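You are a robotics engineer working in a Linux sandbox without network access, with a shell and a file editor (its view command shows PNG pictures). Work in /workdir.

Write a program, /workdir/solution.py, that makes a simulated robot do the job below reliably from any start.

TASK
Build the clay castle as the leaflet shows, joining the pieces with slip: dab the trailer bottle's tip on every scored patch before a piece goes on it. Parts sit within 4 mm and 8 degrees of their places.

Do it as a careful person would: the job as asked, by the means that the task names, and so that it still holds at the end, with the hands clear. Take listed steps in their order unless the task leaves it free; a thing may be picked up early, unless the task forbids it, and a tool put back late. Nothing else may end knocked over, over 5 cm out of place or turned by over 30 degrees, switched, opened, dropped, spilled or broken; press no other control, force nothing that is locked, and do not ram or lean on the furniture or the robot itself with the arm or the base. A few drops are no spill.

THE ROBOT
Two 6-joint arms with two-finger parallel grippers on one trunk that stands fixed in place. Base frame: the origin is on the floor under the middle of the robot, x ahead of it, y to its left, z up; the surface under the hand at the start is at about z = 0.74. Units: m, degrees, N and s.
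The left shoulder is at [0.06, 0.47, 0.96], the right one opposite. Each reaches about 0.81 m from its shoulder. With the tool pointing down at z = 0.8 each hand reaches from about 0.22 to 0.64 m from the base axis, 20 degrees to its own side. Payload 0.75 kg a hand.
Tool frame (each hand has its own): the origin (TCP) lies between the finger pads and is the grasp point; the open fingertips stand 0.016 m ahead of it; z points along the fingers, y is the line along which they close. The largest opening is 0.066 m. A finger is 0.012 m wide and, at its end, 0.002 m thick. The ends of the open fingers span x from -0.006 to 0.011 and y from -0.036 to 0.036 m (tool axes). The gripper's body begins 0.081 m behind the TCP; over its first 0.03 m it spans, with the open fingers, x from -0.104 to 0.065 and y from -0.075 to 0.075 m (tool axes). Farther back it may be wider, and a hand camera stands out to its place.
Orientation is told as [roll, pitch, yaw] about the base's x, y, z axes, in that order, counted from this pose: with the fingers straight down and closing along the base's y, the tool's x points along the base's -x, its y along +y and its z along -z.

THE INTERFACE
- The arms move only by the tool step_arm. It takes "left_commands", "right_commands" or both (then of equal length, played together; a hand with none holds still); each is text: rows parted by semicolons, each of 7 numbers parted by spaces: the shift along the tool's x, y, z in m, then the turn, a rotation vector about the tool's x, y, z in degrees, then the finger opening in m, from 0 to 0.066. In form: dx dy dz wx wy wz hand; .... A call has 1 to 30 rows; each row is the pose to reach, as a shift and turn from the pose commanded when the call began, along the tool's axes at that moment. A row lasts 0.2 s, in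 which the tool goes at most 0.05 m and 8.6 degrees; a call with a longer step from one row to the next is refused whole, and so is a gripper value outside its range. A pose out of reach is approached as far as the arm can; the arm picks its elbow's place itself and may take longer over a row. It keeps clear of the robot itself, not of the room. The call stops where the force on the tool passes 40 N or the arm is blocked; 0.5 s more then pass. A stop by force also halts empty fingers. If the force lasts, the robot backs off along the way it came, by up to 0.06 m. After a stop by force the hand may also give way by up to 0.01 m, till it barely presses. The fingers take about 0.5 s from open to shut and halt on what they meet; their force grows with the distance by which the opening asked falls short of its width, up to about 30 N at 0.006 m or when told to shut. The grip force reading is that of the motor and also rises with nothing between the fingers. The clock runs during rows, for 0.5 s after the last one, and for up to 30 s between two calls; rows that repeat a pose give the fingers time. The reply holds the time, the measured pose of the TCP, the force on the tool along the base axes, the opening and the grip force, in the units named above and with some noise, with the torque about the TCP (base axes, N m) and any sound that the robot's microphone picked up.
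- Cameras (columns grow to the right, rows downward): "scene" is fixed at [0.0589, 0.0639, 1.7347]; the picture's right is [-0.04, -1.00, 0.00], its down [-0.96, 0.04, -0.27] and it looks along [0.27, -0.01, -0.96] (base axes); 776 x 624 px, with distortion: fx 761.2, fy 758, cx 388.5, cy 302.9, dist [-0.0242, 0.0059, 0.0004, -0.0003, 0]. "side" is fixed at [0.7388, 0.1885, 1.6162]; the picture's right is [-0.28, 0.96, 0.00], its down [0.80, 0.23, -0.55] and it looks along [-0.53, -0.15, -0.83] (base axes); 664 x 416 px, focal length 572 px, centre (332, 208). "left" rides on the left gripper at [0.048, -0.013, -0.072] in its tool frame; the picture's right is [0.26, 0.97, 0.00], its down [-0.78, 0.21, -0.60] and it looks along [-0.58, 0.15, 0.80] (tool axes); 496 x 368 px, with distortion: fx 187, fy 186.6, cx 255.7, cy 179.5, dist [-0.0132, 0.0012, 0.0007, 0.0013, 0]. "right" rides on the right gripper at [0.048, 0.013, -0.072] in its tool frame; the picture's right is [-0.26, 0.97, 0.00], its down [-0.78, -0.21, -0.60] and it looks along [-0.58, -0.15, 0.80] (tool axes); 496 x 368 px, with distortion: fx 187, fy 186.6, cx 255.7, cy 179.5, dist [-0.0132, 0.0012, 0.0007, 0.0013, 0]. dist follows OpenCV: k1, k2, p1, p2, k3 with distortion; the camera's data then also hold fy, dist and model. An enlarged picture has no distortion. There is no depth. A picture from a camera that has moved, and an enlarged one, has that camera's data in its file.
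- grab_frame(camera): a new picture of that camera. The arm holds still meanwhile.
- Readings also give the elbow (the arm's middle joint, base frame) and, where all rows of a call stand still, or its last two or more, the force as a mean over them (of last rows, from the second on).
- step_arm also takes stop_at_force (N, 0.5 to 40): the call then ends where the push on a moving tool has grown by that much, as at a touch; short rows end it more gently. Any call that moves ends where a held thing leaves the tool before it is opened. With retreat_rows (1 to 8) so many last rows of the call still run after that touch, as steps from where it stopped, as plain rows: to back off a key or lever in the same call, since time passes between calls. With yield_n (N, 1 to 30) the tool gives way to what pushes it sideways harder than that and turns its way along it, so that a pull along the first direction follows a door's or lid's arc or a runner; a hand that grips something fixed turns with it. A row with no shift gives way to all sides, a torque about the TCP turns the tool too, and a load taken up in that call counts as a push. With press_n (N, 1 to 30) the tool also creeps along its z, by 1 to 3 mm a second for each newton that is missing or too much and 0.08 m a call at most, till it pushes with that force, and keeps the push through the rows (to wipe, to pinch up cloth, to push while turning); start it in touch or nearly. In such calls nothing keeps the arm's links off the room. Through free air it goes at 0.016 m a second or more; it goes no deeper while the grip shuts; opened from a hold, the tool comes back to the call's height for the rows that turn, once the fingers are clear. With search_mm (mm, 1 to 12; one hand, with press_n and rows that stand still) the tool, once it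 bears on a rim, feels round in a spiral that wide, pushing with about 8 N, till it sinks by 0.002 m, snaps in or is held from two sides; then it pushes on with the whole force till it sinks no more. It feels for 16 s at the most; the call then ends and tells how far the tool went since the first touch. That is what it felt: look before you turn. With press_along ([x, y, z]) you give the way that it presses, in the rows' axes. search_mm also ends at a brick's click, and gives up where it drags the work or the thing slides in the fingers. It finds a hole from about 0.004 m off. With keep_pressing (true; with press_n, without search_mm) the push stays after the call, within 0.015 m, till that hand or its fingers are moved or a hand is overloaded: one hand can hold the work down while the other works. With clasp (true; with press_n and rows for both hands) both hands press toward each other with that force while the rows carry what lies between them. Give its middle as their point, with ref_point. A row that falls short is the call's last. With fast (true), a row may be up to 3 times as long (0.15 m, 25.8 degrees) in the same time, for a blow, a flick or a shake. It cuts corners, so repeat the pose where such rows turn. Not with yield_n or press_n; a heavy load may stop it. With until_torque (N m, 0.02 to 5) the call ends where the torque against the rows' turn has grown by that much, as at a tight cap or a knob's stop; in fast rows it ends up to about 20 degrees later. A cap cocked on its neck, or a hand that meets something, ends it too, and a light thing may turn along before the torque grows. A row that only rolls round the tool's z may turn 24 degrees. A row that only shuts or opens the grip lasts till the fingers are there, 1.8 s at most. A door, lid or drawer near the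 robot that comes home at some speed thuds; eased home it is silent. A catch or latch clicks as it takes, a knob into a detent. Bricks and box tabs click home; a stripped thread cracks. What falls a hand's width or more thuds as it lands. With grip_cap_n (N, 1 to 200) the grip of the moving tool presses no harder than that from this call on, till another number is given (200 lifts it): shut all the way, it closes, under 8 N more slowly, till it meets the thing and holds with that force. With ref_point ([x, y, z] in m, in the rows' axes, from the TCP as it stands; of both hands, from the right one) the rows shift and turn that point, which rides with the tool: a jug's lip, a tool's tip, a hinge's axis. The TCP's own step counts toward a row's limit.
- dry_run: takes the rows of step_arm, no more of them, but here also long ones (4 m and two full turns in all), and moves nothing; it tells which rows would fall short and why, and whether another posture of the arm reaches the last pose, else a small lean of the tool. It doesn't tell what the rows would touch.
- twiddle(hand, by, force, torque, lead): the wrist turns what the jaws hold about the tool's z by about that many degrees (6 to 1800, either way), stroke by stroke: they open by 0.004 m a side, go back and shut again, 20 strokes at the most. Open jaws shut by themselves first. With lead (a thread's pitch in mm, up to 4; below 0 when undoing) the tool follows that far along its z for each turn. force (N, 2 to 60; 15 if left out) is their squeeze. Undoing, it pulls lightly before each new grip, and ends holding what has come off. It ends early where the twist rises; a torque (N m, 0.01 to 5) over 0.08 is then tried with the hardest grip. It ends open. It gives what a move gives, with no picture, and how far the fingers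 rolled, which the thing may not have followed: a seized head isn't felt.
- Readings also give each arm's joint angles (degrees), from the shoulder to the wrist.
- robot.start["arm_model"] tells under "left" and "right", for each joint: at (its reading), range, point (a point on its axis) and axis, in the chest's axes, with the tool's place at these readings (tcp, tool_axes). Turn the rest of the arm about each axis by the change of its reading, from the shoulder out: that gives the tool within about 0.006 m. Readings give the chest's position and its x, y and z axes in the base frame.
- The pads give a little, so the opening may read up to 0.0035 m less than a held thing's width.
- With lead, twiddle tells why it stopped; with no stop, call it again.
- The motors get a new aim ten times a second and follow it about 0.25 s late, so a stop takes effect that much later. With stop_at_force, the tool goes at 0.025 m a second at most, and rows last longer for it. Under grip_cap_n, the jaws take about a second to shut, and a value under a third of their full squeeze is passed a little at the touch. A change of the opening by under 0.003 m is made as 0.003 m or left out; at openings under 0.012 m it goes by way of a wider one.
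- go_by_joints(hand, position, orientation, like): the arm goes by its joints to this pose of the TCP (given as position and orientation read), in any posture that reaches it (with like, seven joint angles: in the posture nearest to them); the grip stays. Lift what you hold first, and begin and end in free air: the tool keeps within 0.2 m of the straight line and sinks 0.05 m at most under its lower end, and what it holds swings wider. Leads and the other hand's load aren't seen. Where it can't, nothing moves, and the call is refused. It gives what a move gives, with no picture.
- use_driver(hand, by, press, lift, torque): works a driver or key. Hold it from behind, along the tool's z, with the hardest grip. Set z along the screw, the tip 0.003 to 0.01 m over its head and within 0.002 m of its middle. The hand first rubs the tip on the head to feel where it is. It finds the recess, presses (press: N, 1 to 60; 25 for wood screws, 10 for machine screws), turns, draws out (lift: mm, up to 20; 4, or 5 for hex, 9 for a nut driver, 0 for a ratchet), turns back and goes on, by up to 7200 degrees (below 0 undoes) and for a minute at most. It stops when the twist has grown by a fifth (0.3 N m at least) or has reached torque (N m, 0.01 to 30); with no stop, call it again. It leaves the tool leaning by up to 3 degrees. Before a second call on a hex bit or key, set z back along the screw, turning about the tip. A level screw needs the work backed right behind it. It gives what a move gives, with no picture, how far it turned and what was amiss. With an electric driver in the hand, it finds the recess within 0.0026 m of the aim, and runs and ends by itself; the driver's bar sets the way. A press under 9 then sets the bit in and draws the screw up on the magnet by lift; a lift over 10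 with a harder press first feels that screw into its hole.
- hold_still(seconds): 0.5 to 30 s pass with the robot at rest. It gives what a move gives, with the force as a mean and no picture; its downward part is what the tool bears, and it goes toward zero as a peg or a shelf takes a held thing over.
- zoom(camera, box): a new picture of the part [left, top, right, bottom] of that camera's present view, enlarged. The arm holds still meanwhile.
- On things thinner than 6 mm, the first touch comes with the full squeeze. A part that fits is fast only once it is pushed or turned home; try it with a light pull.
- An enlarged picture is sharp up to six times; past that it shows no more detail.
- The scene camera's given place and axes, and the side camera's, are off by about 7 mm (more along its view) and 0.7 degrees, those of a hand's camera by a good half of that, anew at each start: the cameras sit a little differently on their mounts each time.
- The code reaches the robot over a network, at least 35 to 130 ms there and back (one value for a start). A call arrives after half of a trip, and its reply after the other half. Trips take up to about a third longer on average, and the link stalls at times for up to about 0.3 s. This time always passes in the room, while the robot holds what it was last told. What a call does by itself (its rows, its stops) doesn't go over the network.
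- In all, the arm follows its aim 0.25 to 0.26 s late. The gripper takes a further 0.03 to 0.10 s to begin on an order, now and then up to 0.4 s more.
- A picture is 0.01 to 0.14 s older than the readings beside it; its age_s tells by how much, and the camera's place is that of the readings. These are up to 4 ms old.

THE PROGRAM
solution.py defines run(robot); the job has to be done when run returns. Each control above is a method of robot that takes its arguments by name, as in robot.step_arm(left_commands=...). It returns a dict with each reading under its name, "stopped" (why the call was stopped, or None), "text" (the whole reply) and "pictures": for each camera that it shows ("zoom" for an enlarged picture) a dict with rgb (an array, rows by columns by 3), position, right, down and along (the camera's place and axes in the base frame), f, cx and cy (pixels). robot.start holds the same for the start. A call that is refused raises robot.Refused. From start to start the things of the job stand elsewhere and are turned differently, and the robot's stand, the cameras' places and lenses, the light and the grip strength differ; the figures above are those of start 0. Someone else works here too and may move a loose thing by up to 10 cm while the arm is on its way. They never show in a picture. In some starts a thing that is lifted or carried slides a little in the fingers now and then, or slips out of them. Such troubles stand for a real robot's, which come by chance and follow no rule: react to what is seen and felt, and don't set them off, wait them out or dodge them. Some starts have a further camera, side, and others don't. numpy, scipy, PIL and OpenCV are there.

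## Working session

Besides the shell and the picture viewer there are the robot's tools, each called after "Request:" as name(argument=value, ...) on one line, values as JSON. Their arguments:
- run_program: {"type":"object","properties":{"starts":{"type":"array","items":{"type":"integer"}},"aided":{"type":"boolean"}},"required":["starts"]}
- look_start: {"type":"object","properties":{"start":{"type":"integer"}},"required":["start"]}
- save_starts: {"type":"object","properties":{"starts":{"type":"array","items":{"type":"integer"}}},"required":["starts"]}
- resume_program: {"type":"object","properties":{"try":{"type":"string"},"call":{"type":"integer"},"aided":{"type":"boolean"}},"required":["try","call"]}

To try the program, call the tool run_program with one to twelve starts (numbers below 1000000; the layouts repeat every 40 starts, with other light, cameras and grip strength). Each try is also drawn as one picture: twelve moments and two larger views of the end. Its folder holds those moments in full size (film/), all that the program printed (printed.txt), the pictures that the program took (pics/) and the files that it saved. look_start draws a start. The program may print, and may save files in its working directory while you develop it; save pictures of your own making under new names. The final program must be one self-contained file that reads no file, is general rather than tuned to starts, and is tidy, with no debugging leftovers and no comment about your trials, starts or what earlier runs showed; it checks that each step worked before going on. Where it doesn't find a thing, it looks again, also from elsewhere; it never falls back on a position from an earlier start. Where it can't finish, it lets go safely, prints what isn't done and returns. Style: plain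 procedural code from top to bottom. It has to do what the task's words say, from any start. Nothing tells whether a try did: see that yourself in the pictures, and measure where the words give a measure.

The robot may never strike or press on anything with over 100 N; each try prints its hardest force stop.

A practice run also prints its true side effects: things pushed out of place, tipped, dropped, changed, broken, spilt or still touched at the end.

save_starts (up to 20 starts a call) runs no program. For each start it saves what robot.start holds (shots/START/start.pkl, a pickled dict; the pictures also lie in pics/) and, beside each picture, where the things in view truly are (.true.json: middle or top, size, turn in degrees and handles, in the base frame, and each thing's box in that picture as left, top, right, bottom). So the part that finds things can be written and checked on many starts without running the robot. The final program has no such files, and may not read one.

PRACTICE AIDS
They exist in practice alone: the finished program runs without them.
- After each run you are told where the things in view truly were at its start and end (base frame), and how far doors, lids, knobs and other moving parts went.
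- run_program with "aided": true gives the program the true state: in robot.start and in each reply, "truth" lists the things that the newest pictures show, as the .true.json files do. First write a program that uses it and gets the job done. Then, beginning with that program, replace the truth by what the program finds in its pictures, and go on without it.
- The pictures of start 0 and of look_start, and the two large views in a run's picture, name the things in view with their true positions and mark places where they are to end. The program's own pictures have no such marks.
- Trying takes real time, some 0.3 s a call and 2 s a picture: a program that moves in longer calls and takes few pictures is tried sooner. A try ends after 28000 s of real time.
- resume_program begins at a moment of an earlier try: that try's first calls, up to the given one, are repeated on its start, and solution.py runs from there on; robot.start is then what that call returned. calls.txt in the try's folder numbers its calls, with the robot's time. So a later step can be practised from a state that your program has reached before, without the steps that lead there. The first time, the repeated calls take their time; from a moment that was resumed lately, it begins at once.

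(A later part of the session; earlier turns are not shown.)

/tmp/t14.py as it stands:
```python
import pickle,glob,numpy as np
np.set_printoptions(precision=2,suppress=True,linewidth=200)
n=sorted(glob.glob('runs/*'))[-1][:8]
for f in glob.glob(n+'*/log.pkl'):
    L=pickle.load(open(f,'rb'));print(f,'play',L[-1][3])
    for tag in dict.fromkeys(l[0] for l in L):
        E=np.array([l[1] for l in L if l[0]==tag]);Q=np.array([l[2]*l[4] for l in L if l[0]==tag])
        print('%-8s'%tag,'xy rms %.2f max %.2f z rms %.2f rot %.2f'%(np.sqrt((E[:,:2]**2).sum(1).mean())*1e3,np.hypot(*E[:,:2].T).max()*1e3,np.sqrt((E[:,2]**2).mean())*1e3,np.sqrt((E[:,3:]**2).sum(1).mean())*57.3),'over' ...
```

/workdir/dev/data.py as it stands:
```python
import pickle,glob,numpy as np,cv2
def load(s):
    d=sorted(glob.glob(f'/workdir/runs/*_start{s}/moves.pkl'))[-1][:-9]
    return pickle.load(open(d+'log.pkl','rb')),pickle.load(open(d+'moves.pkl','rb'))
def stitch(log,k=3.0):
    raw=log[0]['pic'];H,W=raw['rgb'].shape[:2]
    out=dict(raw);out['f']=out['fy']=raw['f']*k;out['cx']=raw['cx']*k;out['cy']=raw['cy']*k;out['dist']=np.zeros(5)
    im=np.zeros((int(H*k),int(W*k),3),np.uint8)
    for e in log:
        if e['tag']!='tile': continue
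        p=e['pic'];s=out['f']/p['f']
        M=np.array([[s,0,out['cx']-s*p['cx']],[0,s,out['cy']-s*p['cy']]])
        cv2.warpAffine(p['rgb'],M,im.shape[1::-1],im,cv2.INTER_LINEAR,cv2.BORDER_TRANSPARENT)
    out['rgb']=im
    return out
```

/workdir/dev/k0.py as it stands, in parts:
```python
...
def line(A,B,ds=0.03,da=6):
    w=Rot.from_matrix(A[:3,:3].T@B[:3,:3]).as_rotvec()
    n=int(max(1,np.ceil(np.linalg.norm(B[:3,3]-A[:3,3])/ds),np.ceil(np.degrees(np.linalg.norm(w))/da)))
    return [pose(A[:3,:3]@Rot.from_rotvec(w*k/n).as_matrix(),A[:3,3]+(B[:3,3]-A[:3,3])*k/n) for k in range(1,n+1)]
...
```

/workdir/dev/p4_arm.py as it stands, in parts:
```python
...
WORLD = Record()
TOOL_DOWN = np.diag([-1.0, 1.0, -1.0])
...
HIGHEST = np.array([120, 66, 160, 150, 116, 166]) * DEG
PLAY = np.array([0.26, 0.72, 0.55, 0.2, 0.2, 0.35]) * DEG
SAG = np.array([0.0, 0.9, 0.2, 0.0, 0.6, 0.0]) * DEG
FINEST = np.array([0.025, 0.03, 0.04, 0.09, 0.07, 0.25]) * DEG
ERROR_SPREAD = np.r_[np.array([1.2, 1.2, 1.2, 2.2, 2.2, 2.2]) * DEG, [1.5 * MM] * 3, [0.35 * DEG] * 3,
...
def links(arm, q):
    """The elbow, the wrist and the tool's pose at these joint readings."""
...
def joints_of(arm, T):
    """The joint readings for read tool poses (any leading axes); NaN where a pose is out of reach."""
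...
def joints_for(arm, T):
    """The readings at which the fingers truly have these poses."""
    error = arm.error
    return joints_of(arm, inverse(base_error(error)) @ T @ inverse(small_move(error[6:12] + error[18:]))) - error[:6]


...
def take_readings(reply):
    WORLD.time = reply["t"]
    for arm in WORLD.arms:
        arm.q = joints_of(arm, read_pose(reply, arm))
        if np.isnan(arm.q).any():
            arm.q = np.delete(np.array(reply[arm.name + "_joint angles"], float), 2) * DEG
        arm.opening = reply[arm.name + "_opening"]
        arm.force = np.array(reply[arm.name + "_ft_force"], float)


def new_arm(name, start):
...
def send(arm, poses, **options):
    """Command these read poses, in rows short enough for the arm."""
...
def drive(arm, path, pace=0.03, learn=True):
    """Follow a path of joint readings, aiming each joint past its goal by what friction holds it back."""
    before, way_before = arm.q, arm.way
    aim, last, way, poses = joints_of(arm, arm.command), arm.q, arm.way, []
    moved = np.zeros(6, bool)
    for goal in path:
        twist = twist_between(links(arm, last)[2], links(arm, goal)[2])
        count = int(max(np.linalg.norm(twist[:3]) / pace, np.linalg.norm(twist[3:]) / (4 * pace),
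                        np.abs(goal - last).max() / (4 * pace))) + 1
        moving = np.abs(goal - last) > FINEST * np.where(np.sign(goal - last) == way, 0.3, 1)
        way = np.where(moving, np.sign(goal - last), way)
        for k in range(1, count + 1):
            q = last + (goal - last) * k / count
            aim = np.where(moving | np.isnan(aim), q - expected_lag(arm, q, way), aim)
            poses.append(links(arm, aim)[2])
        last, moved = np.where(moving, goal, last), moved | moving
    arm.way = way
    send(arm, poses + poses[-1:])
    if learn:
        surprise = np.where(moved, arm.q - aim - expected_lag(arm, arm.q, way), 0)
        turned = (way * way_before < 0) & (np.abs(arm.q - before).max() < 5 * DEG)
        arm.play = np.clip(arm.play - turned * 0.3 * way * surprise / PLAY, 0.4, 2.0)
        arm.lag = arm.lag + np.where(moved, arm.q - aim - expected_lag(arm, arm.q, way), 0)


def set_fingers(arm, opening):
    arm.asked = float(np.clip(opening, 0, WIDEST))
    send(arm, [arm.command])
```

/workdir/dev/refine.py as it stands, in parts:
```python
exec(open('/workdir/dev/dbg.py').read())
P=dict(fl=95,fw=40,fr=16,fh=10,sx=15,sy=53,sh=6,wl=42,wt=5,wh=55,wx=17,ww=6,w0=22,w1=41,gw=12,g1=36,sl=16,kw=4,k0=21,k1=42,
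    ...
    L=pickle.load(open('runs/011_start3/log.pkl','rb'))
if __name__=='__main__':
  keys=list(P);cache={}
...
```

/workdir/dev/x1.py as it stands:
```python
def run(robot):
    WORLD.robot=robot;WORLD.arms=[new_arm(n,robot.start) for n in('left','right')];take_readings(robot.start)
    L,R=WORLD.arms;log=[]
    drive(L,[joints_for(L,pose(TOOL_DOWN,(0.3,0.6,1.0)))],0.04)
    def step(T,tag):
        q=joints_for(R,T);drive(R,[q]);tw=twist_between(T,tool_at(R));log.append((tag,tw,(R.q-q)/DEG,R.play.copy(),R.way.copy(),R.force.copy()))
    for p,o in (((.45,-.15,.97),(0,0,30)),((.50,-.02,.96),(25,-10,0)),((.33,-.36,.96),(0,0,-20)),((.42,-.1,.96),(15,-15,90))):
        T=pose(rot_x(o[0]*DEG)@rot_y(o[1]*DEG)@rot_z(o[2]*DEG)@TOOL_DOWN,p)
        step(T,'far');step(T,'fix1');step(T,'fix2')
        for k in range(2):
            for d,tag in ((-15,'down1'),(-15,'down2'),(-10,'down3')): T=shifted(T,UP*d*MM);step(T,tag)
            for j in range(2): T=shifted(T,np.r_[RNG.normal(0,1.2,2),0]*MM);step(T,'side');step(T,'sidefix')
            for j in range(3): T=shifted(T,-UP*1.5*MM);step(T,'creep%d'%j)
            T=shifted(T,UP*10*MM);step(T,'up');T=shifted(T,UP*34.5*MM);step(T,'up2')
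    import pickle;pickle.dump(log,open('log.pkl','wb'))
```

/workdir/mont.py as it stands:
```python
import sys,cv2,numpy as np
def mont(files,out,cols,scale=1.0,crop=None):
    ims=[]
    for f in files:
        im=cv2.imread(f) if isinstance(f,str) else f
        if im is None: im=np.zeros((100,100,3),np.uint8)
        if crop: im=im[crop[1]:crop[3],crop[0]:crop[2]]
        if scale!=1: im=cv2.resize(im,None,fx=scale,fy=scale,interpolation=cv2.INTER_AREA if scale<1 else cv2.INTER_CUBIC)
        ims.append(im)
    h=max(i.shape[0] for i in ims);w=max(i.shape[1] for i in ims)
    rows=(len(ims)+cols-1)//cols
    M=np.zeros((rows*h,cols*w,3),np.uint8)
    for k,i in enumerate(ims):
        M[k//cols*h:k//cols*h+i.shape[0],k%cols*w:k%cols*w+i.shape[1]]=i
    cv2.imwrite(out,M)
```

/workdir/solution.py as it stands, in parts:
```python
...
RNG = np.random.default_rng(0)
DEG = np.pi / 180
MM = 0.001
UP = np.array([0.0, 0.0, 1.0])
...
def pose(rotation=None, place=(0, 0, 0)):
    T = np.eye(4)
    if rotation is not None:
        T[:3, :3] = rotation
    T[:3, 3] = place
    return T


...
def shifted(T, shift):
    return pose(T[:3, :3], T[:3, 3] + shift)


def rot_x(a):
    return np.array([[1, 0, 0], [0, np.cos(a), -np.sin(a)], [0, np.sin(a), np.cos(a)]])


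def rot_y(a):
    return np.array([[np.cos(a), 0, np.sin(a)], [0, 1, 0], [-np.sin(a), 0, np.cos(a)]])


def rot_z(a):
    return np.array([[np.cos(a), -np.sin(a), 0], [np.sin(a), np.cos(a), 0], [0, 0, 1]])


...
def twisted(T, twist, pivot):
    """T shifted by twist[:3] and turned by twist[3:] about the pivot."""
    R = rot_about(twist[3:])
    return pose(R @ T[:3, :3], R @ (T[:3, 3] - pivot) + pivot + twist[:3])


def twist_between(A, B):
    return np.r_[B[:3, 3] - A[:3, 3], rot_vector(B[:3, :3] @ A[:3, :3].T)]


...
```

View /tmp/a.png

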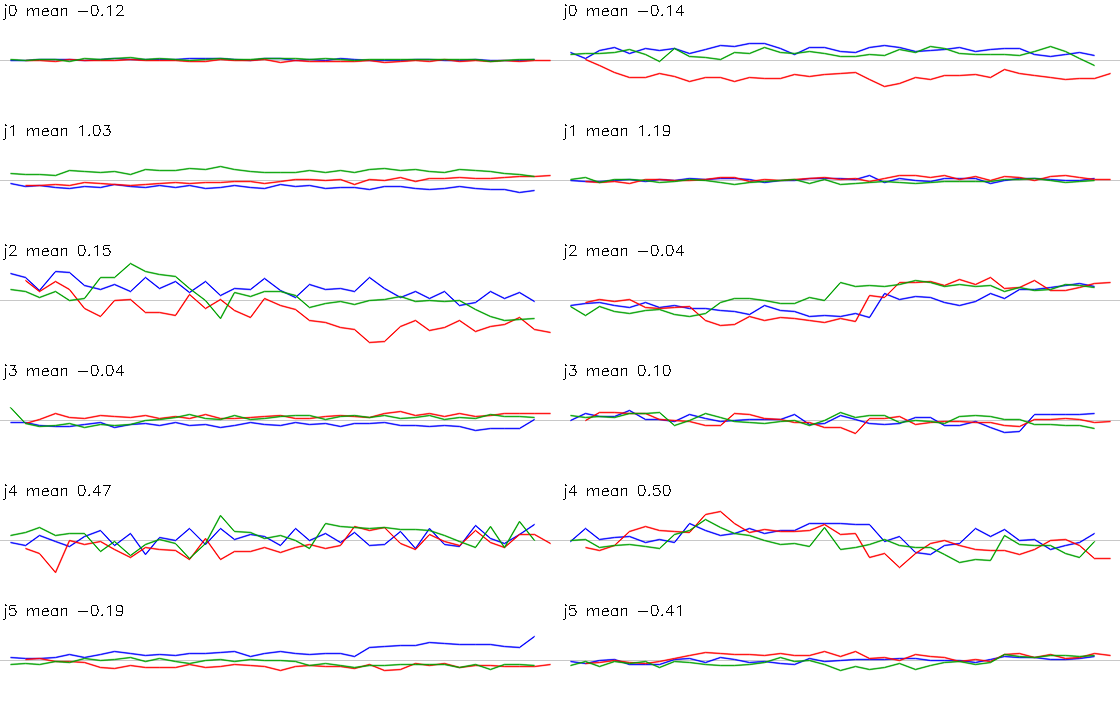

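```bash
cd /workdir; python3 - <<'EOF'
s=open('dev/p4_arm.py').read()
s=s.replace("PLAY = np.array([0.26, 0.72, 0.55, 0.2, 0.2, 0.35]) * DEG","PLAY = np.array([0.23, 0.72, 0.36, 0.09, 0.1, 0.2]) * DEG")
s=s.replace("FINEST = np.array([0.025, 0.03, 0.04, 0.09, 0.07, 0.25]) * DEG","TURN_BACK_COST = np.array([0.5, 1.4, 2.0, 0.3, 0.6, 0.1]) * MM ** 2")
s=s.replace("moving = np.abs(goal - last) > FINEST * np.where(np.sign(goal - last) == way, 0.3, 1)","moving = np.abs(goal - last) > 0.002 * DEG")
s=s.replace("0.3 * way * surprise / PLAY, 0.4, 2.0)","0.1 * way * surprise / PLAY, 0.6, 1.6)")
s=s.replace('''def set_fingers''','''def easiest(arm, goal):
    """Readings near the goal for which few joints have to turn back, since turning back is imprecise."""
    tool = links(arm, goal)[2]
    J = np.array([twist_between(tool, links(arm, goal + 1e-5 * e)[2]) / 1e-5 for e in np.eye(6)]).T
    J[3:] *= 0.08
    wanted, options = J @ (goal - arm.q), []
    for free in itertools.product((0, 1), repeat=6):
        change = np.linalg.lstsq(J * free, wanted, rcond=1e-6)[0] * free
        cost = ((J @ change - wanted) ** 2).sum() + TURN_BACK_COST @ (0.1 * np.array(free) + (change * arm.way < 0))
        options.append((cost, change))
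    return arm.q + min(options, key=lambda o: o[0])[1]


def set_fingers''')
open('dev/p4_arm.py','w').write(s)
s=open('dev/x1.py').read()
s=s.replace("drive(R,[q]);tw","q=q if tag=='far' else easiest(R,q);drive(R,[q]);tw")
open('dev/x1.py','w').write(s)
EOF
cat dev/p[1-4]_*.py dev/x1.py > solution.py
```

```text
(no output)
```

Request:
run_program(starts=[3,47])

```text
start 3: the program ran to its end; ended at 126 s after 109 calls; force stops 0; side effects: none; picture: runs/025_start3/film.png
truly, at the start (base frame, m): castle floor middle [0.476, -0.177, 0.753], turned -90.0 degrees; gate wall middle [0.432, 0.013, 0.776], turned -90.0 degrees; window wall middle [0.504, -0.002, 0.776], turned -90.0 degrees; short wall middle [0.446, 0.134, 0.776], turned 51.0 degrees; round tower middle [0.32, -0.008, 0.783], turned -97.0 degrees; cone roof middle [0.311, -0.145, 0.769], turned -2.0 degrees; short wall middle [0.38, -0.18, 0.776], turned 119.0 degrees; round tower middle [0.342, 0.087, 0.783], turned 176.0 degrees; cone roof middle [0.33, -0.47, 0.769], turned 34.0 degrees; battlement roof middle [0.338, -0.293, 0.758], turned 90.0 degrees; square turret middle [0.53, -0.31, 0.762], turned -64.0 degrees; pyramid spire middle [0.433, -0.38, 0.765], turned 15.0 degrees; slip trailer bottle middle [0.451, -0.462, 0.829], turned -90.0 degrees; trailer stand middle [0.451, -0.462, 0.786], turned -90.0 degrees; clay pieces board middle [0.422, -0.177, 0.744], turned -90.0 degrees; castle leaflet middle [0.672, -0.19, 0.873], turned -90.0 degrees
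truly, at the end (base frame, m): castle floor middle [0.476, -0.177, 0.753], turned -90.0 degrees; gate wall middle [0.432, 0.013, 0.776], turned -90.0 degrees; window wall middle [0.504, -0.002, 0.776], turned -90.0 degrees; short wall middle [0.446, 0.134, 0.776], turned 51.0 degrees; round tower middle [0.32, -0.008, 0.783], turned -97.0 degrees; cone roof middle [0.311, -0.145, 0.769], turned -2.0 degrees; short wall middle [0.38, -0.18, 0.776], turned 119.0 degrees; round tower middle [0.342, 0.087, 0.783], turned 176.0 degrees; cone roof middle [0.33, -0.47, 0.769], turned 34.0 degrees; battlement roof middle [0.338, -0.293, 0.758], turned 90.0 degrees; square turret middle [0.53, -0.31, 0.762], turned -64.0 degrees; pyramid spire middle [0.433, -0.38, 0.765], turned 15.0 degrees; clay pieces board middle [0.422, -0.177, 0.744], turned -90.0 degrees; castle leaflet middle [0.672, -0.19, 0.873], turned -90.0 degrees; wire scoring tool middle [0.573, 0.109, 0.746], turned -86.0 degrees; slip trailer bottle middle [0.451, -0.462, 0.829], turned -90.0 degrees

start 47: the program ran to its end; ended at 124 s after 109 calls; force stops 0; side effects: none; picture: runs/025_start47/film.png
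truly, at the start (base frame, m): castle floor middle [0.418, -0.07, 0.753], turned -90.0 degrees; gate wall middle [0.373, 0.12, 0.776], turned -90.0 degrees; window wall middle [0.445, 0.105, 0.776], turned -90.0 degrees; short wall middle [0.266, -0.047, 0.776], turned 63.0 degrees; round tower middle [0.258, 0.25, 0.783], turned -80.0 degrees; cone roof middle [0.344, -0.212, 0.769], turned -11.0 degrees; short wall middle [0.391, 0.047, 0.776], turned 175.0 degrees; round tower middle [0.475, 0.205, 0.783], turned -34.0 degrees; cone roof middle [0.256, -0.263, 0.769], turned -90.0 degrees; battlement roof middle [0.425, -0.248, 0.758], turned -90.0 degrees; square turret middle [0.311, 0.144, 0.762], turned -61.0 degrees; pyramid spire middle [0.361, -0.283, 0.765], turned 3.0 degrees; slip trailer bottle middle [0.395, -0.355, 0.829], turned -90.0 degrees; trailer stand middle [0.395, -0.355, 0.786], turned -90.0 degrees; clay pieces board middle [0.365, -0.07, 0.744], turned -90.0 degrees; castle leaflet middle [0.622, -0.09, 0.873], turned -90.0 degrees
truly, at the end (base frame, m): castle floor middle [0.418, -0.07, 0.753], turned -90.0 degrees; gate wall middle [0.373, 0.12, 0.776], turned -90.0 degrees; window wall middle [0.445, 0.105, 0.776], turned -90.0 degrees; short wall middle [0.266, -0.047, 0.776], turned 63.0 degrees; round tower middle [0.258, 0.25, 0.783], turned -80.0 degrees; cone roof middle [0.344, -0.212, 0.769], turned -11.0 degrees; short wall middle [0.391, 0.047, 0.776], turned 175.0 degrees; round tower middle [0.475, 0.205, 0.783], turned -34.0 degrees; cone roof middle [0.256, -0.263, 0.769], turned -90.0 degrees; battlement roof middle [0.425, -0.248, 0.758], turned -90.0 degrees; square turret middle [0.311, 0.144, 0.762], turned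 -61.0 degrees; pyramid spire middle [0.361, -0.283, 0.765], turned 3.0 degrees; clay pieces board middle [0.365, -0.07, 0.744], turned -90.0 degrees; castle leaflet middle [0.622, -0.09, 0.873], turned -90.0 degrees; slip trailer bottle middle [0.395, -0.355, 0.829], turned -90.0 degrees; trailer stand middle [0.395, -0.355, 0.786], turned -90.0 degrees
```

```bash
cd /workdir; python3 /tmp/t14.py | cut -c1-150
```

```text
runs/025_start47/log.pkl play [0.95 0.96 1.08 1.05 0.68 0.96]
far      xy rms 2.13 max 2.56 z rms 0.99 rot 0.40 over [ 0.1   0.24  0.55  0.1  -0.38  0.13] [0.12 0.4  0.61 0.23 0.54 0.24]
fix1     xy rms 1.60 max 1.97 z rms 0.43 rot 0.45 over [ 0.02  0.09  0.03 -0.04  0.04 -0.01] [0.04 0.06 0.04 0.13 0.32 0.29]
fix2     xy rms 1.64 max 2.68 z rms 1.16 rot 0.71 over [ 0.03  0.07 -0.06  0.01  0.3   0.04] [0.05 0.13 0.28 0.13 0.4  0.26]
down1    xy rms 0.88 max 1.92 z rms 2.34 rot 0.61 over [-0.01 -0.02  0.13 -0.01  0.06  0.08] [0.03 0.1  0.43 0.11 0.46 0.2 ]
down2    xy rms 0.74 max 1.56 z rms 1.86 rot 0.48 over [-0.    0.11 -0.18 -0.   -0.15  0.01] [0.02 0.11 0.34 0.1  0.34 0.12]
down3    xy rms 0.62 max 1.08 z rms 1.27 rot 0.42 over [ 0.02  0.04 -0.03  0.07  0.02  0.04] [0.02 0.14 0.33 0.1  0.28 0.09]
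side     xy rms 0.94 max 1.64 z rms 1.87 rot 0.66 over [0.   0.09 0.13 0.06 0.17 0.05] [0.11 0.11 0.14 0.18 0.09 0.24]
sidefix  xy rms 0.89 max 1.55 z rms 1.25 rot 0.66 over [ 0.01  0.03  0.02  0.03 -0.02  0.14] [0.05 0.13 0.12 0.15 0.15 0.22]
creep0   xy rms 0.79 max 1.36 z rms 1.47 rot 0.82 over [-0.02  0.05 -0.07 -0.05  0.05  0.07] [0.04 0.06 0.16 0.13 0.21 0.2 ]
creep1   xy rms 0.60 max 1.33 z rms 1.04 rot 0.80 over [ 0.03  0.02 -0.09  0.06 -0.02 -0.02] [0.05 0.05 0.13 0.12 0.1  0.13]
creep2   xy rms 0.97 max 2.04 z rms 0.75 rot 0.87 over [ 0.02  0.03  0.07  0.01  0.06 -0.04] [0.07 0.03 0.14 0.17 0.17 0.12]
up       xy rms 1.21 max 2.38 z rms 2.03 rot 0.56 over [ 0.04  0.08 -0.16 -0.03 -0.04  0.1 ] [0.06 0.11 0.27 0.13 0.24 0.22]
up2      xy rms 1.14 max 1.69 z rms 1.69 rot 0.37 over [ 0.02  0.05 -0.03 -0.01 -0.07 -0.12] [0.08 0.14 0.15 0.22 0.21 0.24]
runs/025_start3/log.pkl play [1.46 1.15 0.96 1.44 0.7  1.59]
far      xy rms 3.01 max 4.62 z rms 2.62 rot 0.51 over [ 0.13 -0.05 -0.41 -0.04 -0.32  0.06] [0.08 0.23 0.34 0.19 0.33 0.12]
fix1     xy rms 1.68 max 2.55 z rms 0.87 rot 0.47 over [0.12 0.13 0.26 0.06 0.01 0.06] [0.1  0.1  0.28 0.03 0.23 0.27]
fix2     xy rms 1.68 max 2.55 z rms 0.70 rot 0.46 over [-0.13  0.06  0.12 -0.01  0.09 -0.02] [0.15 0.1  0.14 0.05 0.29 0.27]
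down1    xy rms 1.87 max 3.54 z rms 3.33 rot 0.76 over [0.08 0.02 0.07 0.07 0.06 0.  ] [0.1  0.23 0.54 0.18 0.39 0.15]
down2    xy rms 1.40 max 2.73 z rms 1.87 rot 0.59 over [ 0.01  0.14 -0.34  0.04 -0.21  0.08] [0.13 0.18 0.4  0.21 0.46 0.25]
down3    xy rms 1.56 max 2.93 z rms 1.36 rot 0.43 over [-0.01 -0.11  0.08  0.06 -0.    0.03] [0.06 0.16 0.29 0.24 0.31 0.13]
side     xy rms 1.58 max 3.27 z rms 2.04 rot 0.62 over [ 0.02  0.03  0.04 -0.01  0.07  0.05] [0.08 0.15 0.4  0.17 0.39 0.29]
sidefix  xy rms 1.08 max 2.75 z rms 1.70 rot 0.69 over [0.02 0.09 0.16 0.06 0.12 0.04] [0.03 0.1  0.23 0.15 0.32 0.25]
creep0   xy rms 1.34 max 2.06 z rms 1.75 rot 0.89 over [ 0.03  0.01 -0.17  0.17  0.09  0.07] [0.05 0.09 0.22 0.16 0.26 0.29]
creep1   xy rms 1.50 max 3.00 z rms 1.31 rot 0.74 over [-0.02  0.08  0.1   0.02  0.12  0.08] [0.1  0.19 0.34 0.08 0.26 0.21]
creep2   xy rms 0.97 max 1.52 z rms 0.75 rot 0.74 over [ 0.01  0.02  0.03 -0.06 -0.09 -0.02] [0.05 0.09 0.07 0.06 0.12 0.2 ]
up       xy rms 1.50 max 3.45 z rms 2.56 rot 0.65 over [ 0.06 -0.02  0.02  0.07  0.18  0.13] [0.08 0.18 0.27 0.13 0.14 0.22]
up2      xy rms 1.39 max 3.23 z rms 2.02 rot 0.46 over [ 0.01  0.09 -0.33 -0.07 -0.22  0.04] [0.04 0.26 0.55 0.1  0.44 0.26]
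```

```bash
cd /workdir; sed -i 's/        arm.force = np.array(reply\[arm.name + "_ft_force"\], float)/        arm.wrench = np.r_[reply[arm.name + "_ft_force"], reply[arm.name + "_torque"]]/' dev/p4_arm.py
cat > dev/x2.py <<'EOF'
def run(robot):
    WORLD.robot=robot;WORLD.arms=[new_arm(n,robot.start) for n in('left','right')];take_readings(robot.start)
    L,R=WORLD.arms;log=[]
    drive(L,[joints_for(L,pose(TOOL_DOWN,(0.3,0.6,1.0)))],0.04)
    T=pose(rot_x(20*DEG)@rot_z(30*DEG)@TOOL_DOWN,(.45,-.1,.97))
    drive(R,[joints_for(R,T)])
    def go(T,tag,n=3):
        send(R,[T]*n);log.append((tag,WORLD.time,R.command.copy(),R.q.copy(),R.wrench.copy()))
    def step(d,tag): go(links(R,joints_of(R,R.command)+np.asarray(d)*DEG)[2],tag)
    for j,d in ((2,.2),(0,.15),(4,.1)):
        for k in range(24): step(-d*np.eye(6)[j],'j%d'%j)
    for k in range(24): go(shifted(R.command,-UP*MM),'z')
    for k in range(16): go(shifted(R.command,-UP*4*MM*(1 if k<8 else -1)),'z4')
    for k in range(20): step(RNG.normal(0,1.5,6),'rnd')
    import pickle;pickle.dump(log,open('log.pkl','wb'))
EOF
cat dev/p[1-4]_*.py dev/x2.py > solution.py
```

```text
(no output)
```

Request:
run_program(starts=[3])

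```text
start 3: the program ran to its end; ended at 169 s after 134 calls; force stops 0; side effects: none; picture: runs/026_start3/film.png
truly, at the start (base frame, m): castle floor middle [0.476, -0.177, 0.753], turned -90.0 degrees; gate wall middle [0.432, 0.013, 0.776], turned -90.0 degrees; window wall middle [0.504, -0.002, 0.776], turned -90.0 degrees; short wall middle [0.446, 0.134, 0.776], turned 51.0 degrees; round tower middle [0.32, -0.008, 0.783], turned -97.0 degrees; cone roof middle [0.311, -0.145, 0.769], turned -2.0 degrees; short wall middle [0.38, -0.18, 0.776], turned 119.0 degrees; round tower middle [0.342, 0.087, 0.783], turned 176.0 degrees; cone roof middle [0.33, -0.47, 0.769], turned 34.0 degrees; battlement roof middle [0.338, -0.293, 0.758], turned 90.0 degrees; square turret middle [0.53, -0.31, 0.762], turned -64.0 degrees; pyramid spire middle [0.433, -0.38, 0.765], turned 15.0 degrees; slip trailer bottle middle [0.451, -0.462, 0.829], turned -90.0 degrees; trailer stand middle [0.451, -0.462, 0.786], turned -90.0 degrees; clay pieces board middle [0.422, -0.177, 0.744], turned -90.0 degrees; castle leaflet middle [0.672, -0.19, 0.873], turned -90.0 degrees
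truly, at the end (base frame, m): castle floor middle [0.476, -0.177, 0.753], turned -90.0 degrees; gate wall middle [0.432, 0.013, 0.776], turned -90.0 degrees; window wall middle [0.504, -0.002, 0.776], turned -90.0 degrees; short wall middle [0.446, 0.134, 0.776], turned 51.0 degrees; round tower middle [0.32, -0.008, 0.783], turned -97.0 degrees; cone roof middle [0.311, -0.145, 0.769], turned -2.0 degrees; short wall middle [0.38, -0.18, 0.776], turned 119.0 degrees; round tower middle [0.342, 0.087, 0.783], turned 176.0 degrees; cone roof middle [0.33, -0.47, 0.769], turned 34.0 degrees; battlement roof middle [0.338, -0.293, 0.758], turned 90.0 degrees; square turret middle [0.53, -0.31, 0.762], turned -64.0 degrees; pyramid spire middle [0.433, -0.38, 0.765], turned 15.0 degrees; clay pieces board middle [0.422, -0.177, 0.744], turned -90.0 degrees; castle leaflet middle [0.672, -0.19, 0.873], turned -90.0 degrees; wire scoring tool middle [0.573, 0.109, 0.746], turned -86.0 degrees; slip trailer bottle middle [0.451, -0.462, 0.829], turned -90.0 degrees
```

```bash
cd /workdir; cat > /tmp/t16.py <<'EOF'
exec(open('/workdir/dev/dbg.py').read())
L=pickle.load(open('runs/026_start3/log.pkl','rb'));arm=Record(side=1.0)
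def jac(q):
    T=links(arm,q)[2];return np.array([twist_between(T,links(arm,q+1e-6*e)[2])/1e-6 for e in np.eye(6)]).T
A=np.array([joints_of(arm,l[2]) for l in L]);Q=np.array([l[3] for l in L]);tau=np.array([jac(l[3]).T@l[4] for l in L]);lag=(Q-A)/DEG
if __name__=='__main__':
  im=np.full((6*130,1240,3),255,np.uint8)
  for j in range(6):
    y0=j*130+65;c=np.polyfit(tau[:,j],lag[:,j],1);print(j,c,np.std(lag[:,j]),np.std(lag[:,j]-np.polyval(c,tau[:,j])),tau[:,j].min(),tau[:,j].max())
    cv2.line(im,(0,y0),(1240,y0),(200,200,200));cv2.putText(im,'j%d'%j,(2,y0-45),0,.5,(0,0,0))
    x=10+9.2*np.arange(len(L))
    for k in (24,48,72,96,112): cv2.line(im,(int(x[k]-4),0),(int(x[k]-4),800),(200,200,200))
    cv2.polylines(im,[np.c_[x,y0-(lag[:,j]-lag[:,j].mean())*50].astype(np.int32)],False,(0,0,255),1,cv2.LINE_AA)
    cv2.polylines(im,[np.c_[x,y0-tau[:,j]/np.abs(tau[:,j]).max()*30].astype(np.int32)],False,(255,0,0),1,cv2.LINE_AA)
  cv2.imwrite('/tmp/a.png',im)
EOF
python3 /tmp/t16.py
```

```text
0 [ 0.098 -0.062] 0.1283182185593415 0.12207658187557138 -0.833231121012541 1.0096023566863204
1 [0.101 1.304] 0.3176954327511439 0.3086251158212359 -1.6555561676729402 1.685894826098772
2 [ 0.076 -0.281] 0.41857882975735283 0.40465599259907176 -2.5104218624299177 2.51964444718667
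3 [-0.148 -0.057] 0.15305331482147766 0.15181927554559663 -0.2633398348516452 0.3866056223265319
4 [0.193 0.452] 0.3303331013671823 0.279518573673652 -1.8940313562664761 1.7686674240658355
5 [ 3.642 -0.001] 0.28567539387661256 0.2096255176305637 -0.13334311898013376 0.12546941156226657
```

View /tmp/a.png

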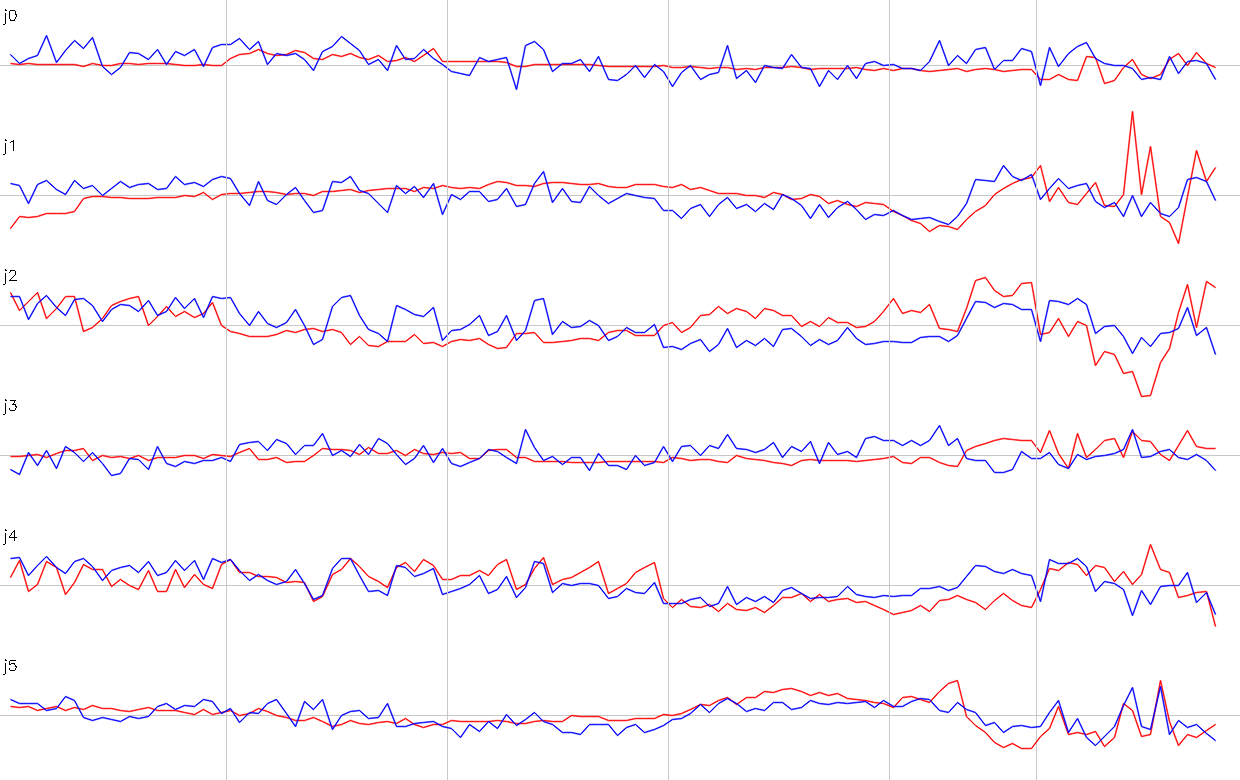

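```bash
cd /workdir; cat > /tmp/t17.py <<'EOF'
__name__='x';exec(open('/tmp/t16.py').read())
np.set_printoptions(precision=2,suppress=True,linewidth=200,floatmode='fixed',sign=' ')
for k in list(range(4,16))+list(range(28,42))+list(range(50,68)):
    T=links(arm,Q[k])[2];tw=twist_between(L[k][2],T)
    print(L[k][0],(Q[k]-Q[k-1])/DEG,'err',tw[:3]*1000,tw[3:]/DEG,'W',L[k][4][:3].round(0),L[k][4][3:])
EOF
python3 /tmp/t17.py | sed 's/\.00 / /g'
```

```text
j2 [-0  0.07 -0.72 -0.06  0.47  0.04] err [-1.63 -1.81 -8.79] [-1.10  1.35  0.13] W [-8 -5 -2.00] [ 0.03 -0.02 -0.03]
j2 [ 0.01  0 -0.01  0.07 -0.12  0.05] err [-2.01 -1.77 -9.81] [-1.09  1.46  0.05] W [-4 -4 -1.00] [-0.06  0 -0.03]
j2 [ 0 -0.02  0.05  0.05 -0.54 -0.09] err [ -1.30  -1.22 -10.73] [-0.89  1.23 -0.03] W [-3 -2  0.00] [-0.05  0.05 -0.07]
j2 [-0.01  0.06 -0.21 -0.01  0.24  0.07] err [ -1.88  -1.68 -11.46] [-1.06  1.48 -0.03] W [-6 -4 -2.00] [ 0.01 -0.03 -0.08]
j2 [-0.03  0.26 -0.91  0.05  0.37 -0.05] err [-0.66 -0.73 -9.88] [-0.95  1.42  0.09] W [-7 -5 -1.00] [ 0.04 -0.06 -0.01]
j2 [ 0.05  0.03 -0.13 -0.25 -0.10  0.09] err [ -0.43  -0.98 -10.81] [-1.15  1.30  0.05] W [-5 -3 -1.00] [-0.04 -0.07  0.00]
j2 [-0.03  0.01 -0.01  0.11  0.01 -0.06] err [ -1  -1.32 -11.94] [-1.19  1.51  0.07] W [-1 -1  0.00] [-0.05 -0.03  0.00]
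j2 [ 0 -0.02  0.05 -0.04 -0.35  0.01] err [ -0.67  -1.36 -13.08] [-1.17  1.40 -0.03] W [-3 -4 -1.00] [-0.02  0.02  0.03]
j2 [ 0.02  0 -0.12  0.01  0.13 -0.04] err [ -1.43  -1.60 -13.71] [-1.29  1.56  0.07] W [-4 -4 -2.00] [ 0.07 -0.06  0.01]
j2 [ 0.01 -0.03 -0.15 -0.04 -0.12 -0.03] err [ -1.19  -1.54 -13.75] [-1.27  1.46  0.07] W [-5 -4 -1.00] [ 0  0.01  0.01]
j2 [-0.02  0.01 -0.16  0.06 -0.08  0.03] err [ -1.05  -1.47 -13.99] [-1.21  1.49 -0.01] W [-3 -2 -1.00] [-0.07  0.04  0.03]
j2 [ 0.03 -0.01 -0.78 -0.09  0.39  0.05] err [ -0.50  -0.91 -10.83] [-1.14  1.29  0.09] W [-6 -5 -2.00] [ 0.02 -0.04 -0.01]
j0 [-0.24  0.01 -0  0.01  0 -0.05] err [ -0.61   1.38 -10.87] [-1  1.12  0.30] W [-1 -1  1.00] [-0.01  0.06 -0.03]
j0 [-0.18 -0.02  0.05  0.03 -0.01 -0.09] err [ -0.60   1.16 -10.97] [-1  1.12  0.35] W [-1  0  1.00] [ 0.02 -0.01 -0.08]
j0 [-0.14 -0.04  0.07 -0.10 -0.11 -0.04] err [ -0.39   1.03 -11.07] [-1.03  0.99  0.38] W [-1  0  0.00] [ 0.01  0.09  0.03]
j0 [-0.06  0.02 -0.03  0.02  0.03 -0.06] err [ -0.98   1.72 -11.07] [-1.03  0.99  0.53] W [-4 -3 -1.00] [ 0.05  0.02  0.07]
j0 [-0.19 -0.02  0.04 -0 -0.03  0.00] err [ -0.76   1.40 -11.17] [-1.03  1  0.48] W [-1 -0  0.00] [ 0.03  0.03 -0.05]
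j0 [-0.29 -0.02  0.03  0.13 -0.37  0.05] err [  0.86   1.29 -10.67] [-0.71  0.82  0.18] W [ 4  3  2.00] [-0.11  0.08  0.00]
j0 [-0.17  0.08 -0.07  0.13  0.10 -0.08] err [  0.68   1.48 -10.97] [-0.67  0.96  0.26] W [ 2  3  2.00] [-0.07  0 -0.08]
j0 [-0.04 -0.01  0.03 -0.01  0.43 -0.09] err [ -1.40   1.47 -11.47] [-0.94  1.27  0.58] W [-4 -3 -2.00] [ 0.06 -0.06  0.05]
j0 [-0.20  0.03 -0.05  0  0.11  0.04] err [ -1.27   1.06 -11.57] [-0.98  1.36  0.53] W [-7 -4 -2.00] [ 0.06 -0.04 -0.01]
j0 [-0.09  0.02 -0.24 -0.02  0.21  0.08] err [ -1.54   1.56 -10.47] [-0.98  1.37  0.58] W [-7 -4 -2.00] [ 0.07 -0.04 -0.03]
j0 [-0.23 -0.06  0.14 -0.09 -0.15 -0.05] err [ -0.81   0.66 -10.67] [-1.02  1.24  0.50] W [-3 -1 -1.00] [ 0.07  0.02 -0.01]
j0 [-0.19  0.05 -0.17  0.15 -0.21 -0.01] err [ 0.33  1.46 -9.77] [-0.70  1.06  0.41] W [ 2  1  0.00] [-0.04 -0.01  0.01]
j0 [-0.07  0.02 -0.02 -0.12 -0.10  0.04] err [ 0.37  1.96 -9.87] [-0.74  0.93  0.43] W [ 1  2  1.00] [ 0.04  0.06  0.04]
j0 [-0.26  0.01  0.10 -0 -0.12  0.01] err [  1.11   1.17 -10.47] [-0.74  0.93  0.28] W [ 3  2  2.00] [-0.05  0.10 -0.02]
j4 [ 0  0.02 -0.01 -0.11 -0.09  0.01] err [  0.54   0.39 -11.28] [-0.97  1.14  0.34] W [ 1 -0 -0.00] [ 0.01  0.10  0.09]
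j4 [-0.01 -0.01  0.02  0 -0.01 -0.01] err [  0.25   0.13 -11.39] [-1.03  1.22  0.37] W [-3 -2 -1.00] [ 0.05 -0.08  0.05]
j4 [ 0.02  0.06 -0.11  0.16 -0.19  0.01] err [  0.46   1.07 -11.09] [-0.82  1.20  0.35] W [ 2  2  1.00] [-0.10  0.02  0.03]
j4 [-0.02  0.06 -0.08  0.01  0.12  0.02] err [  0.17   0.82 -11.40] [-0.92  1.37  0.38] W [ 1  1  1.00] [-0.09  0.01  0.06]
j4 [-0.01 -0.01  0.02  0 -0.01 -0.01] err [ -0.12   0.56 -11.50] [-0.97  1.45  0.41] W [-2 -1 -1.00] [-0.01 -0.02 -0.01]
j4 [-0.08 -0.07  0.27 -0.15 -0.70 -0.05] err [  1.58   0 -12.11] [-0.90  1.04  0.21] W [ 4  1  2.00] [-0.02  0.07  0.08]
j4 [ 0  0  0  0  0  0.00] err [  1.29  -0.16 -12.22] [-0.95  1.11  0.24] W [-0  1  1.00] [ 0.08  0  0.03]
j4 [ 0.04 -0.02  0.02 -0.07  0.22  0.03] err [  0.20  -0.61 -12.53] [-1.18  1.33  0.34] W [-7 -4 -2.00] [ 0.09  0.01  0.00]
j4 [-0.01  0.07 -0.19 -0.01  0.12  0.03] err [  0.21  -0.67 -12.24] [-1.23  1.41  0.37] W [-6 -4 -3.00] [ 0.09 -0.03  0.03]
j4 [-0.01  0.01 -0.01  0.01 -0.63 -0.01] err [  1.82   0.17 -11.75] [-0.94  0.99  0.22] W [ 2  1  1.00] [-0.05  0.02  0.05]
j4 [ 0  0  0.02  0 -0.02 -0.01] err [  1.53   0.02 -11.96] [-1  1.07  0.25] W [-0 -0 -1.00] [-0.05 -0.05  0.06]
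j4 [ 0.01 -0.02  0.04 -0.03 -0.05  0.11] err [  1.23  -0.14 -12.07] [-1.05  1.15  0.18] W [ 0  0  1.00] [-0.05 -0.04  0.06]
j4 [-0.01 -0.01  0.02  0 -0.01 -0.01] err [  0.94  -0.39 -12.18] [-1.10  1.23  0.21] W [-1 -0  1.00] [-0.07 -0.06  0.06]
j4 [ 0  0  0  0  0  0.00] err [  0.65  -0.55 -12.29] [-1.15  1.31  0.23] W [ 0 -0 -1.00] [-0.04 -0.07  0.01]
j4 [-0.01  0.02 -0.03  0  0.01 -0.00] err [  0.46  -0.70 -12.40] [-1.21  1.39  0.26] W [-0  0  0.00] [-0.07 -0.02  0.03]
j4 [-0.04 -0.06  0.17  0.03 -0.73 -0.08] err [  1.97  -0.26 -12.21] [-0.92  0.97  0.12] W [ 4  2  1.00] [-0.14  0  0.03]
j4 [ 0.01 -0.02  0.03 -0 -0.01  0.00] err [  1.58  -0.41 -12.33] [-0.98  1.05  0.15] W [ 4  2  1.00] [-0.07  0  0.09]
j4 [ 0  0  0  0  0  0.00] err [  1.29  -0.57 -12.44] [-1.03  1.13  0.18] W [ 1  0  0.00] [-0.09 -0.04  0.03]
```

```bash
cd /workdir; cat > /tmp/t18.py <<'EOF'
import pickle,numpy as np
np.set_printoptions(precision=3,suppress=True,linewidth=200)
sets={}
for f in ('022_start3','022_start47','024_start3'):
    sets[f]=np.array([l[3] for l in pickle.load(open('runs/%s/log.pkl'%f,'rb'))])
sets['026']=np.degrees([l[3] for l in pickle.load(open('runs/026_start3/log.pkl','rb'))])
st=np.arange(.15,1.3,.002)
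for f,Q in sets.items():
    for j in range(6):
        q=Q[:,j];k=np.r_[True,np.abs(np.diff(q))>0.12];q=q[k]
        if len(q)<20 or np.ptp(q)<3: continue
        P=np.exp(2j*np.pi*q[None]/st[:,None]).mean(1);i=np.abs(P).argmax()
        print(f,j,len(q),'step %.3f power %.2f z %.1f'%(st[i],abs(P[i]),abs(P[i])**2*len(q)))
Q=sets['026'];print(Q[48:72,4]);print(Q[:24,2]);print(Q[:24,4]);print(sets['024_start3'][:108,4].round(1));print(sets['024_start3'][108:,4].round(1))
EOF
python3 /tmp/t18.py
```

```text
022_start3 0 35 step 0.304 power 0.38 z 5.1
022_start3 1 32 step 0.156 power 0.46 z 6.8
022_start3 2 55 step 0.286 power 0.28 z 4.4
022_start3 3 48 step 0.182 power 0.29 z 4.0
022_start3 4 95 step 1.140 power 0.20 z 4.0
022_start3 5 51 step 0.468 power 0.31 z 4.8
022_start47 0 39 step 0.186 power 0.34 z 4.5
022_start47 1 41 step 0.150 power 0.27 z 3.0
022_start47 2 62 step 0.600 power 0.31 z 5.9
022_start47 3 44 step 0.672 power 0.37 z 5.9
022_start47 4 96 step 0.152 power 0.22 z 4.6
022_start47 5 56 step 0.250 power 0.26 z 3.7
024_start3 0 61 step 0.206 power 0.26 z 4.0
024_start3 2 96 step 0.286 power 0.23 z 5.2
026 0 32 step 0.254 power 0.37 z 4.4
026 2 67 step 0.292 power 0.26 z 4.4
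026 3 33 step 0.160 power 0.43 z 6.1
026 4 87 step 1.298 power 0.22 z 4.2
026 5 32 step 0.256 power 0.36 z 4.2
[70.804 70.78  70.687 70.681 70.488 70.606 70.6   69.903 69.903 70.119 70.239 69.607 69.589 69.543 69.537 69.537 69.552 68.826 68.812 68.812 68.941 68.941 68.941 68.124]
[68.346 67.78  67.767 67.751 67.027 67.016 67.07  66.864 65.958 65.832 65.822 65.876 65.76  65.613 65.457 64.681 64.658 64.658 64.253 64.167 63.84  63.72  63.75  63.082]
[70.933 71.282 70.665 70.794 71.262 71.137 70.593 70.831 71.199 71.098 71.103 70.758 70.89  70.769 70.693 71.084 70.669 70.669 71.102 70.734 70.994 70.807 70.72  71.198]
[71.  70.8 70.6 70.7 71.  70.5 70.6 70.9 70.5 70.9 70.6 70.5 70.9 70.6 70.8 70.7 70.9 70.6 70.7 70.8 70.7 70.9 70.6 70.9 70.7 70.7 70.4 70.8 70.6 70.9 70.8 70.5 70.6 70.8 70.5 70.6 70.5 70.4 70.
 70.7 70.6 70.6 70.5 70.3 70.5 70.5 70.5 70.2 70.7 70.2 70.4 70.4 70.5 70.4 70.5 70.6 70.5 70.5 71.  70.9 71.  70.6 70.5 70.8 70.7 70.6 70.9 70.6 70.5 70.8 70.8 70.6 70.7 71.1 70.5 71.  70.5 70.7
 70.8 70.9 70.9 70.9 70.9 70.9 70.9 71.  71.  70.5 70.7 70.8 70.7 70.8 70.9 71.2 70.6 70.3 70.6 70.7 70.6 70.3 70.6 70.4 70.8 70.8 70.8 71.  70.8 70.8]
[70.9 70.6 70.6 70.5 70.7 70.7 70.9 70.8 71.  70.6 70.6 70.4 70.4 70.8 70.7 71.1 71.  71.1 71.1 71.1 70.9 70.9 70.9 71.  70.8 70.8 70.9 71.1 70.7 70.7 70.6 70.8 70.8 70.7 71.  70.7 70.6 70.5 70.6
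 70.9 71.  70.9 70.9 70.9 71.3 71.3 71.1 70.9 70.9 70.9 70.9 70.9 71.1 70.8 70.9 70.3 70.4 70.1 70.4 70.6 70.7 70.6 70.5 70.5 70.5 70.4 70.5 70.7 70.7 70.6 70.3 70.3 70.7 70.3 70.4 70.6 70.6 70.6
 70.8 70.2 70.3 70.2 70.4 70.5 70.5 70.6 70.7 70.6 70.5 70.5 71.  70.6 70.6 70.6 70.7 70.8 70.9 71.  71.2 70.9 70.8 70.5 70.6 70.6 70.6 70.6 70.7 70.7]
```

```bash
cd /workdir; cat > dev/x2.py <<'EOF'
def run(robot):
    WORLD.robot=robot;WORLD.arms=[new_arm(n,robot.start) for n in('left','right')];take_readings(robot.start)
    L,R=WORLD.arms;log=[]
    drive(L,[joints_for(L,pose(TOOL_DOWN,(0.3,0.6,1.0)))],0.04)
    for ip,(p,o) in enumerate((((.45,-.1,.95),(20,0,30)),((.36,-.3,.95),(0,0,-20)))):
        T0=pose(rot_x(o[0]*DEG)@rot_y(o[1]*DEG)@rot_z(o[2]*DEG)@TOOL_DOWN,p)
        drive(R,[joints_for(R,shifted(T0,UP*.02))])
        for tag,l0,l2,h,n in (('A',.3,.9,12,1),('B',.5,1.5,20,1),('B4',.5,1.5,20,4),('C',None,None,12,1)):
            for k in range(9):
                T=twisted(T0,np.r_[RNG.normal(0,2*MM,3),RNG.normal(0,.5*DEG,3)],T0[:3,3]);q=joints_of(R,T)
                J=np.array([twist_between(T,links(R,q+1e-6*e)[2])/1e-6 for e in np.eye(6)]).T
                if l0 is None: d=np.linalg.solve(J,np.r_[0,0,h*MM,0,0,0])
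                else: d=np.linalg.lstsq(np.vstack([J[:3]*100,J[3:],np.eye(6)[[0,2]]*100]),np.r_[0,0,h*MM*100,0,0,0,-l0*DEG*100,-l2*DEG*100],rcond=None)[0]
                back=q+d+2*np.sign(d)*PLAY
                send(R,[links(R,back)[2]]*2);q0=R.q
                send(R,[links(R,q+d*(1-i/n))[2] for i in range(1,n+1)]+[T])
                log.append((tag+str(ip),twist_between(T,links(R,R.q)[2]),(R.q-q)/DEG,d/DEG,(R.q-q0)/DEG))
    import pickle;pickle.dump(log,open('log.pkl','wb'))
EOF
cat dev/p[1-4]_*.py dev/x2.py > solution.py
cat > /tmp/t14.py <<'EOF'
import pickle,glob,numpy as np
np.set_printoptions(precision=2,suppress=True,linewidth=200)
n=sorted(glob.glob('runs/*'))[-1][:8]
for f in glob.glob(n+'*/log.pkl'):
    L=pickle.load(open(f,'rb'));print(f)
    for tag in dict.fromkeys(l[0] for l in L):
        E,Q,D,M=(np.array([l[i] for l in L if l[0]==tag][1:]) for i in (1,2,3,4))
        print('%-4s'%tag,'mean',E[:,:3].mean(0)*1e3,'sd',E[:,:3].std(0,ddof=1)*1e3,'rot',E[:,3:].std(0)*57.3,'q sd',Q.std(0),'moved',M.mean(0))
EOF
```

```text
(no output)
```

Request:
run_program(starts=[3])

```text
start 3: the program ran to its end; ended at 169 s after 147 calls; force stops 0; side effects: none; picture: runs/027_start3/film.png
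truly, at the start (base frame, m): castle floor middle [0.476, -0.177, 0.753], turned -90.0 degrees; gate wall middle [0.432, 0.013, 0.776], turned -90.0 degrees; window wall middle [0.504, -0.002, 0.776], turned -90.0 degrees; short wall middle [0.446, 0.134, 0.776], turned 51.0 degrees; round tower middle [0.32, -0.008, 0.783], turned -97.0 degrees; cone roof middle [0.311, -0.145, 0.769], turned -2.0 degrees; short wall middle [0.38, -0.18, 0.776], turned 119.0 degrees; round tower middle [0.342, 0.087, 0.783], turned 176.0 degrees; cone roof middle [0.33, -0.47, 0.769], turned 34.0 degrees; battlement roof middle [0.338, -0.293, 0.758], turned 90.0 degrees; square turret middle [0.53, -0.31, 0.762], turned -64.0 degrees; pyramid spire middle [0.433, -0.38, 0.765], turned 15.0 degrees; slip trailer bottle middle [0.451, -0.462, 0.829], turned -90.0 degrees; trailer stand middle [0.451, -0.462, 0.786], turned -90.0 degrees; clay pieces board middle [0.422, -0.177, 0.744], turned -90.0 degrees; castle leaflet middle [0.672, -0.19, 0.873], turned -90.0 degrees
truly, at the end (base frame, m): castle floor middle [0.476, -0.177, 0.753], turned -90.0 degrees; gate wall middle [0.432, 0.013, 0.776], turned -90.0 degrees; window wall middle [0.504, -0.002, 0.776], turned -90.0 degrees; short wall middle [0.446, 0.134, 0.776], turned 51.0 degrees; round tower middle [0.32, -0.008, 0.783], turned -97.0 degrees; cone roof middle [0.311, -0.145, 0.769], turned -2.0 degrees; short wall middle [0.38, -0.18, 0.776], turned 119.0 degrees; round tower middle [0.342, 0.087, 0.783], turned 176.0 degrees; cone roof middle [0.33, -0.47, 0.769], turned 34.0 degrees; battlement roof middle [0.338, -0.293, 0.758], turned 90.0 degrees; square turret middle [0.53, -0.31, 0.762], turned -64.0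 degrees; pyramid spire middle [0.433, -0.38, 0.765], turned 15.0 degrees; slip trailer bottle middle [0.451, -0.462, 0.829], turned -90.0 degrees; clay pieces board middle [0.422, -0.177, 0.744], turned -90.0 degrees; trailer stand middle [0.451, -0.462, 0.786], turned -90.0 degrees; castle leaflet middle [0.672, -0.19, 0.873], turned -90.0 degrees
```

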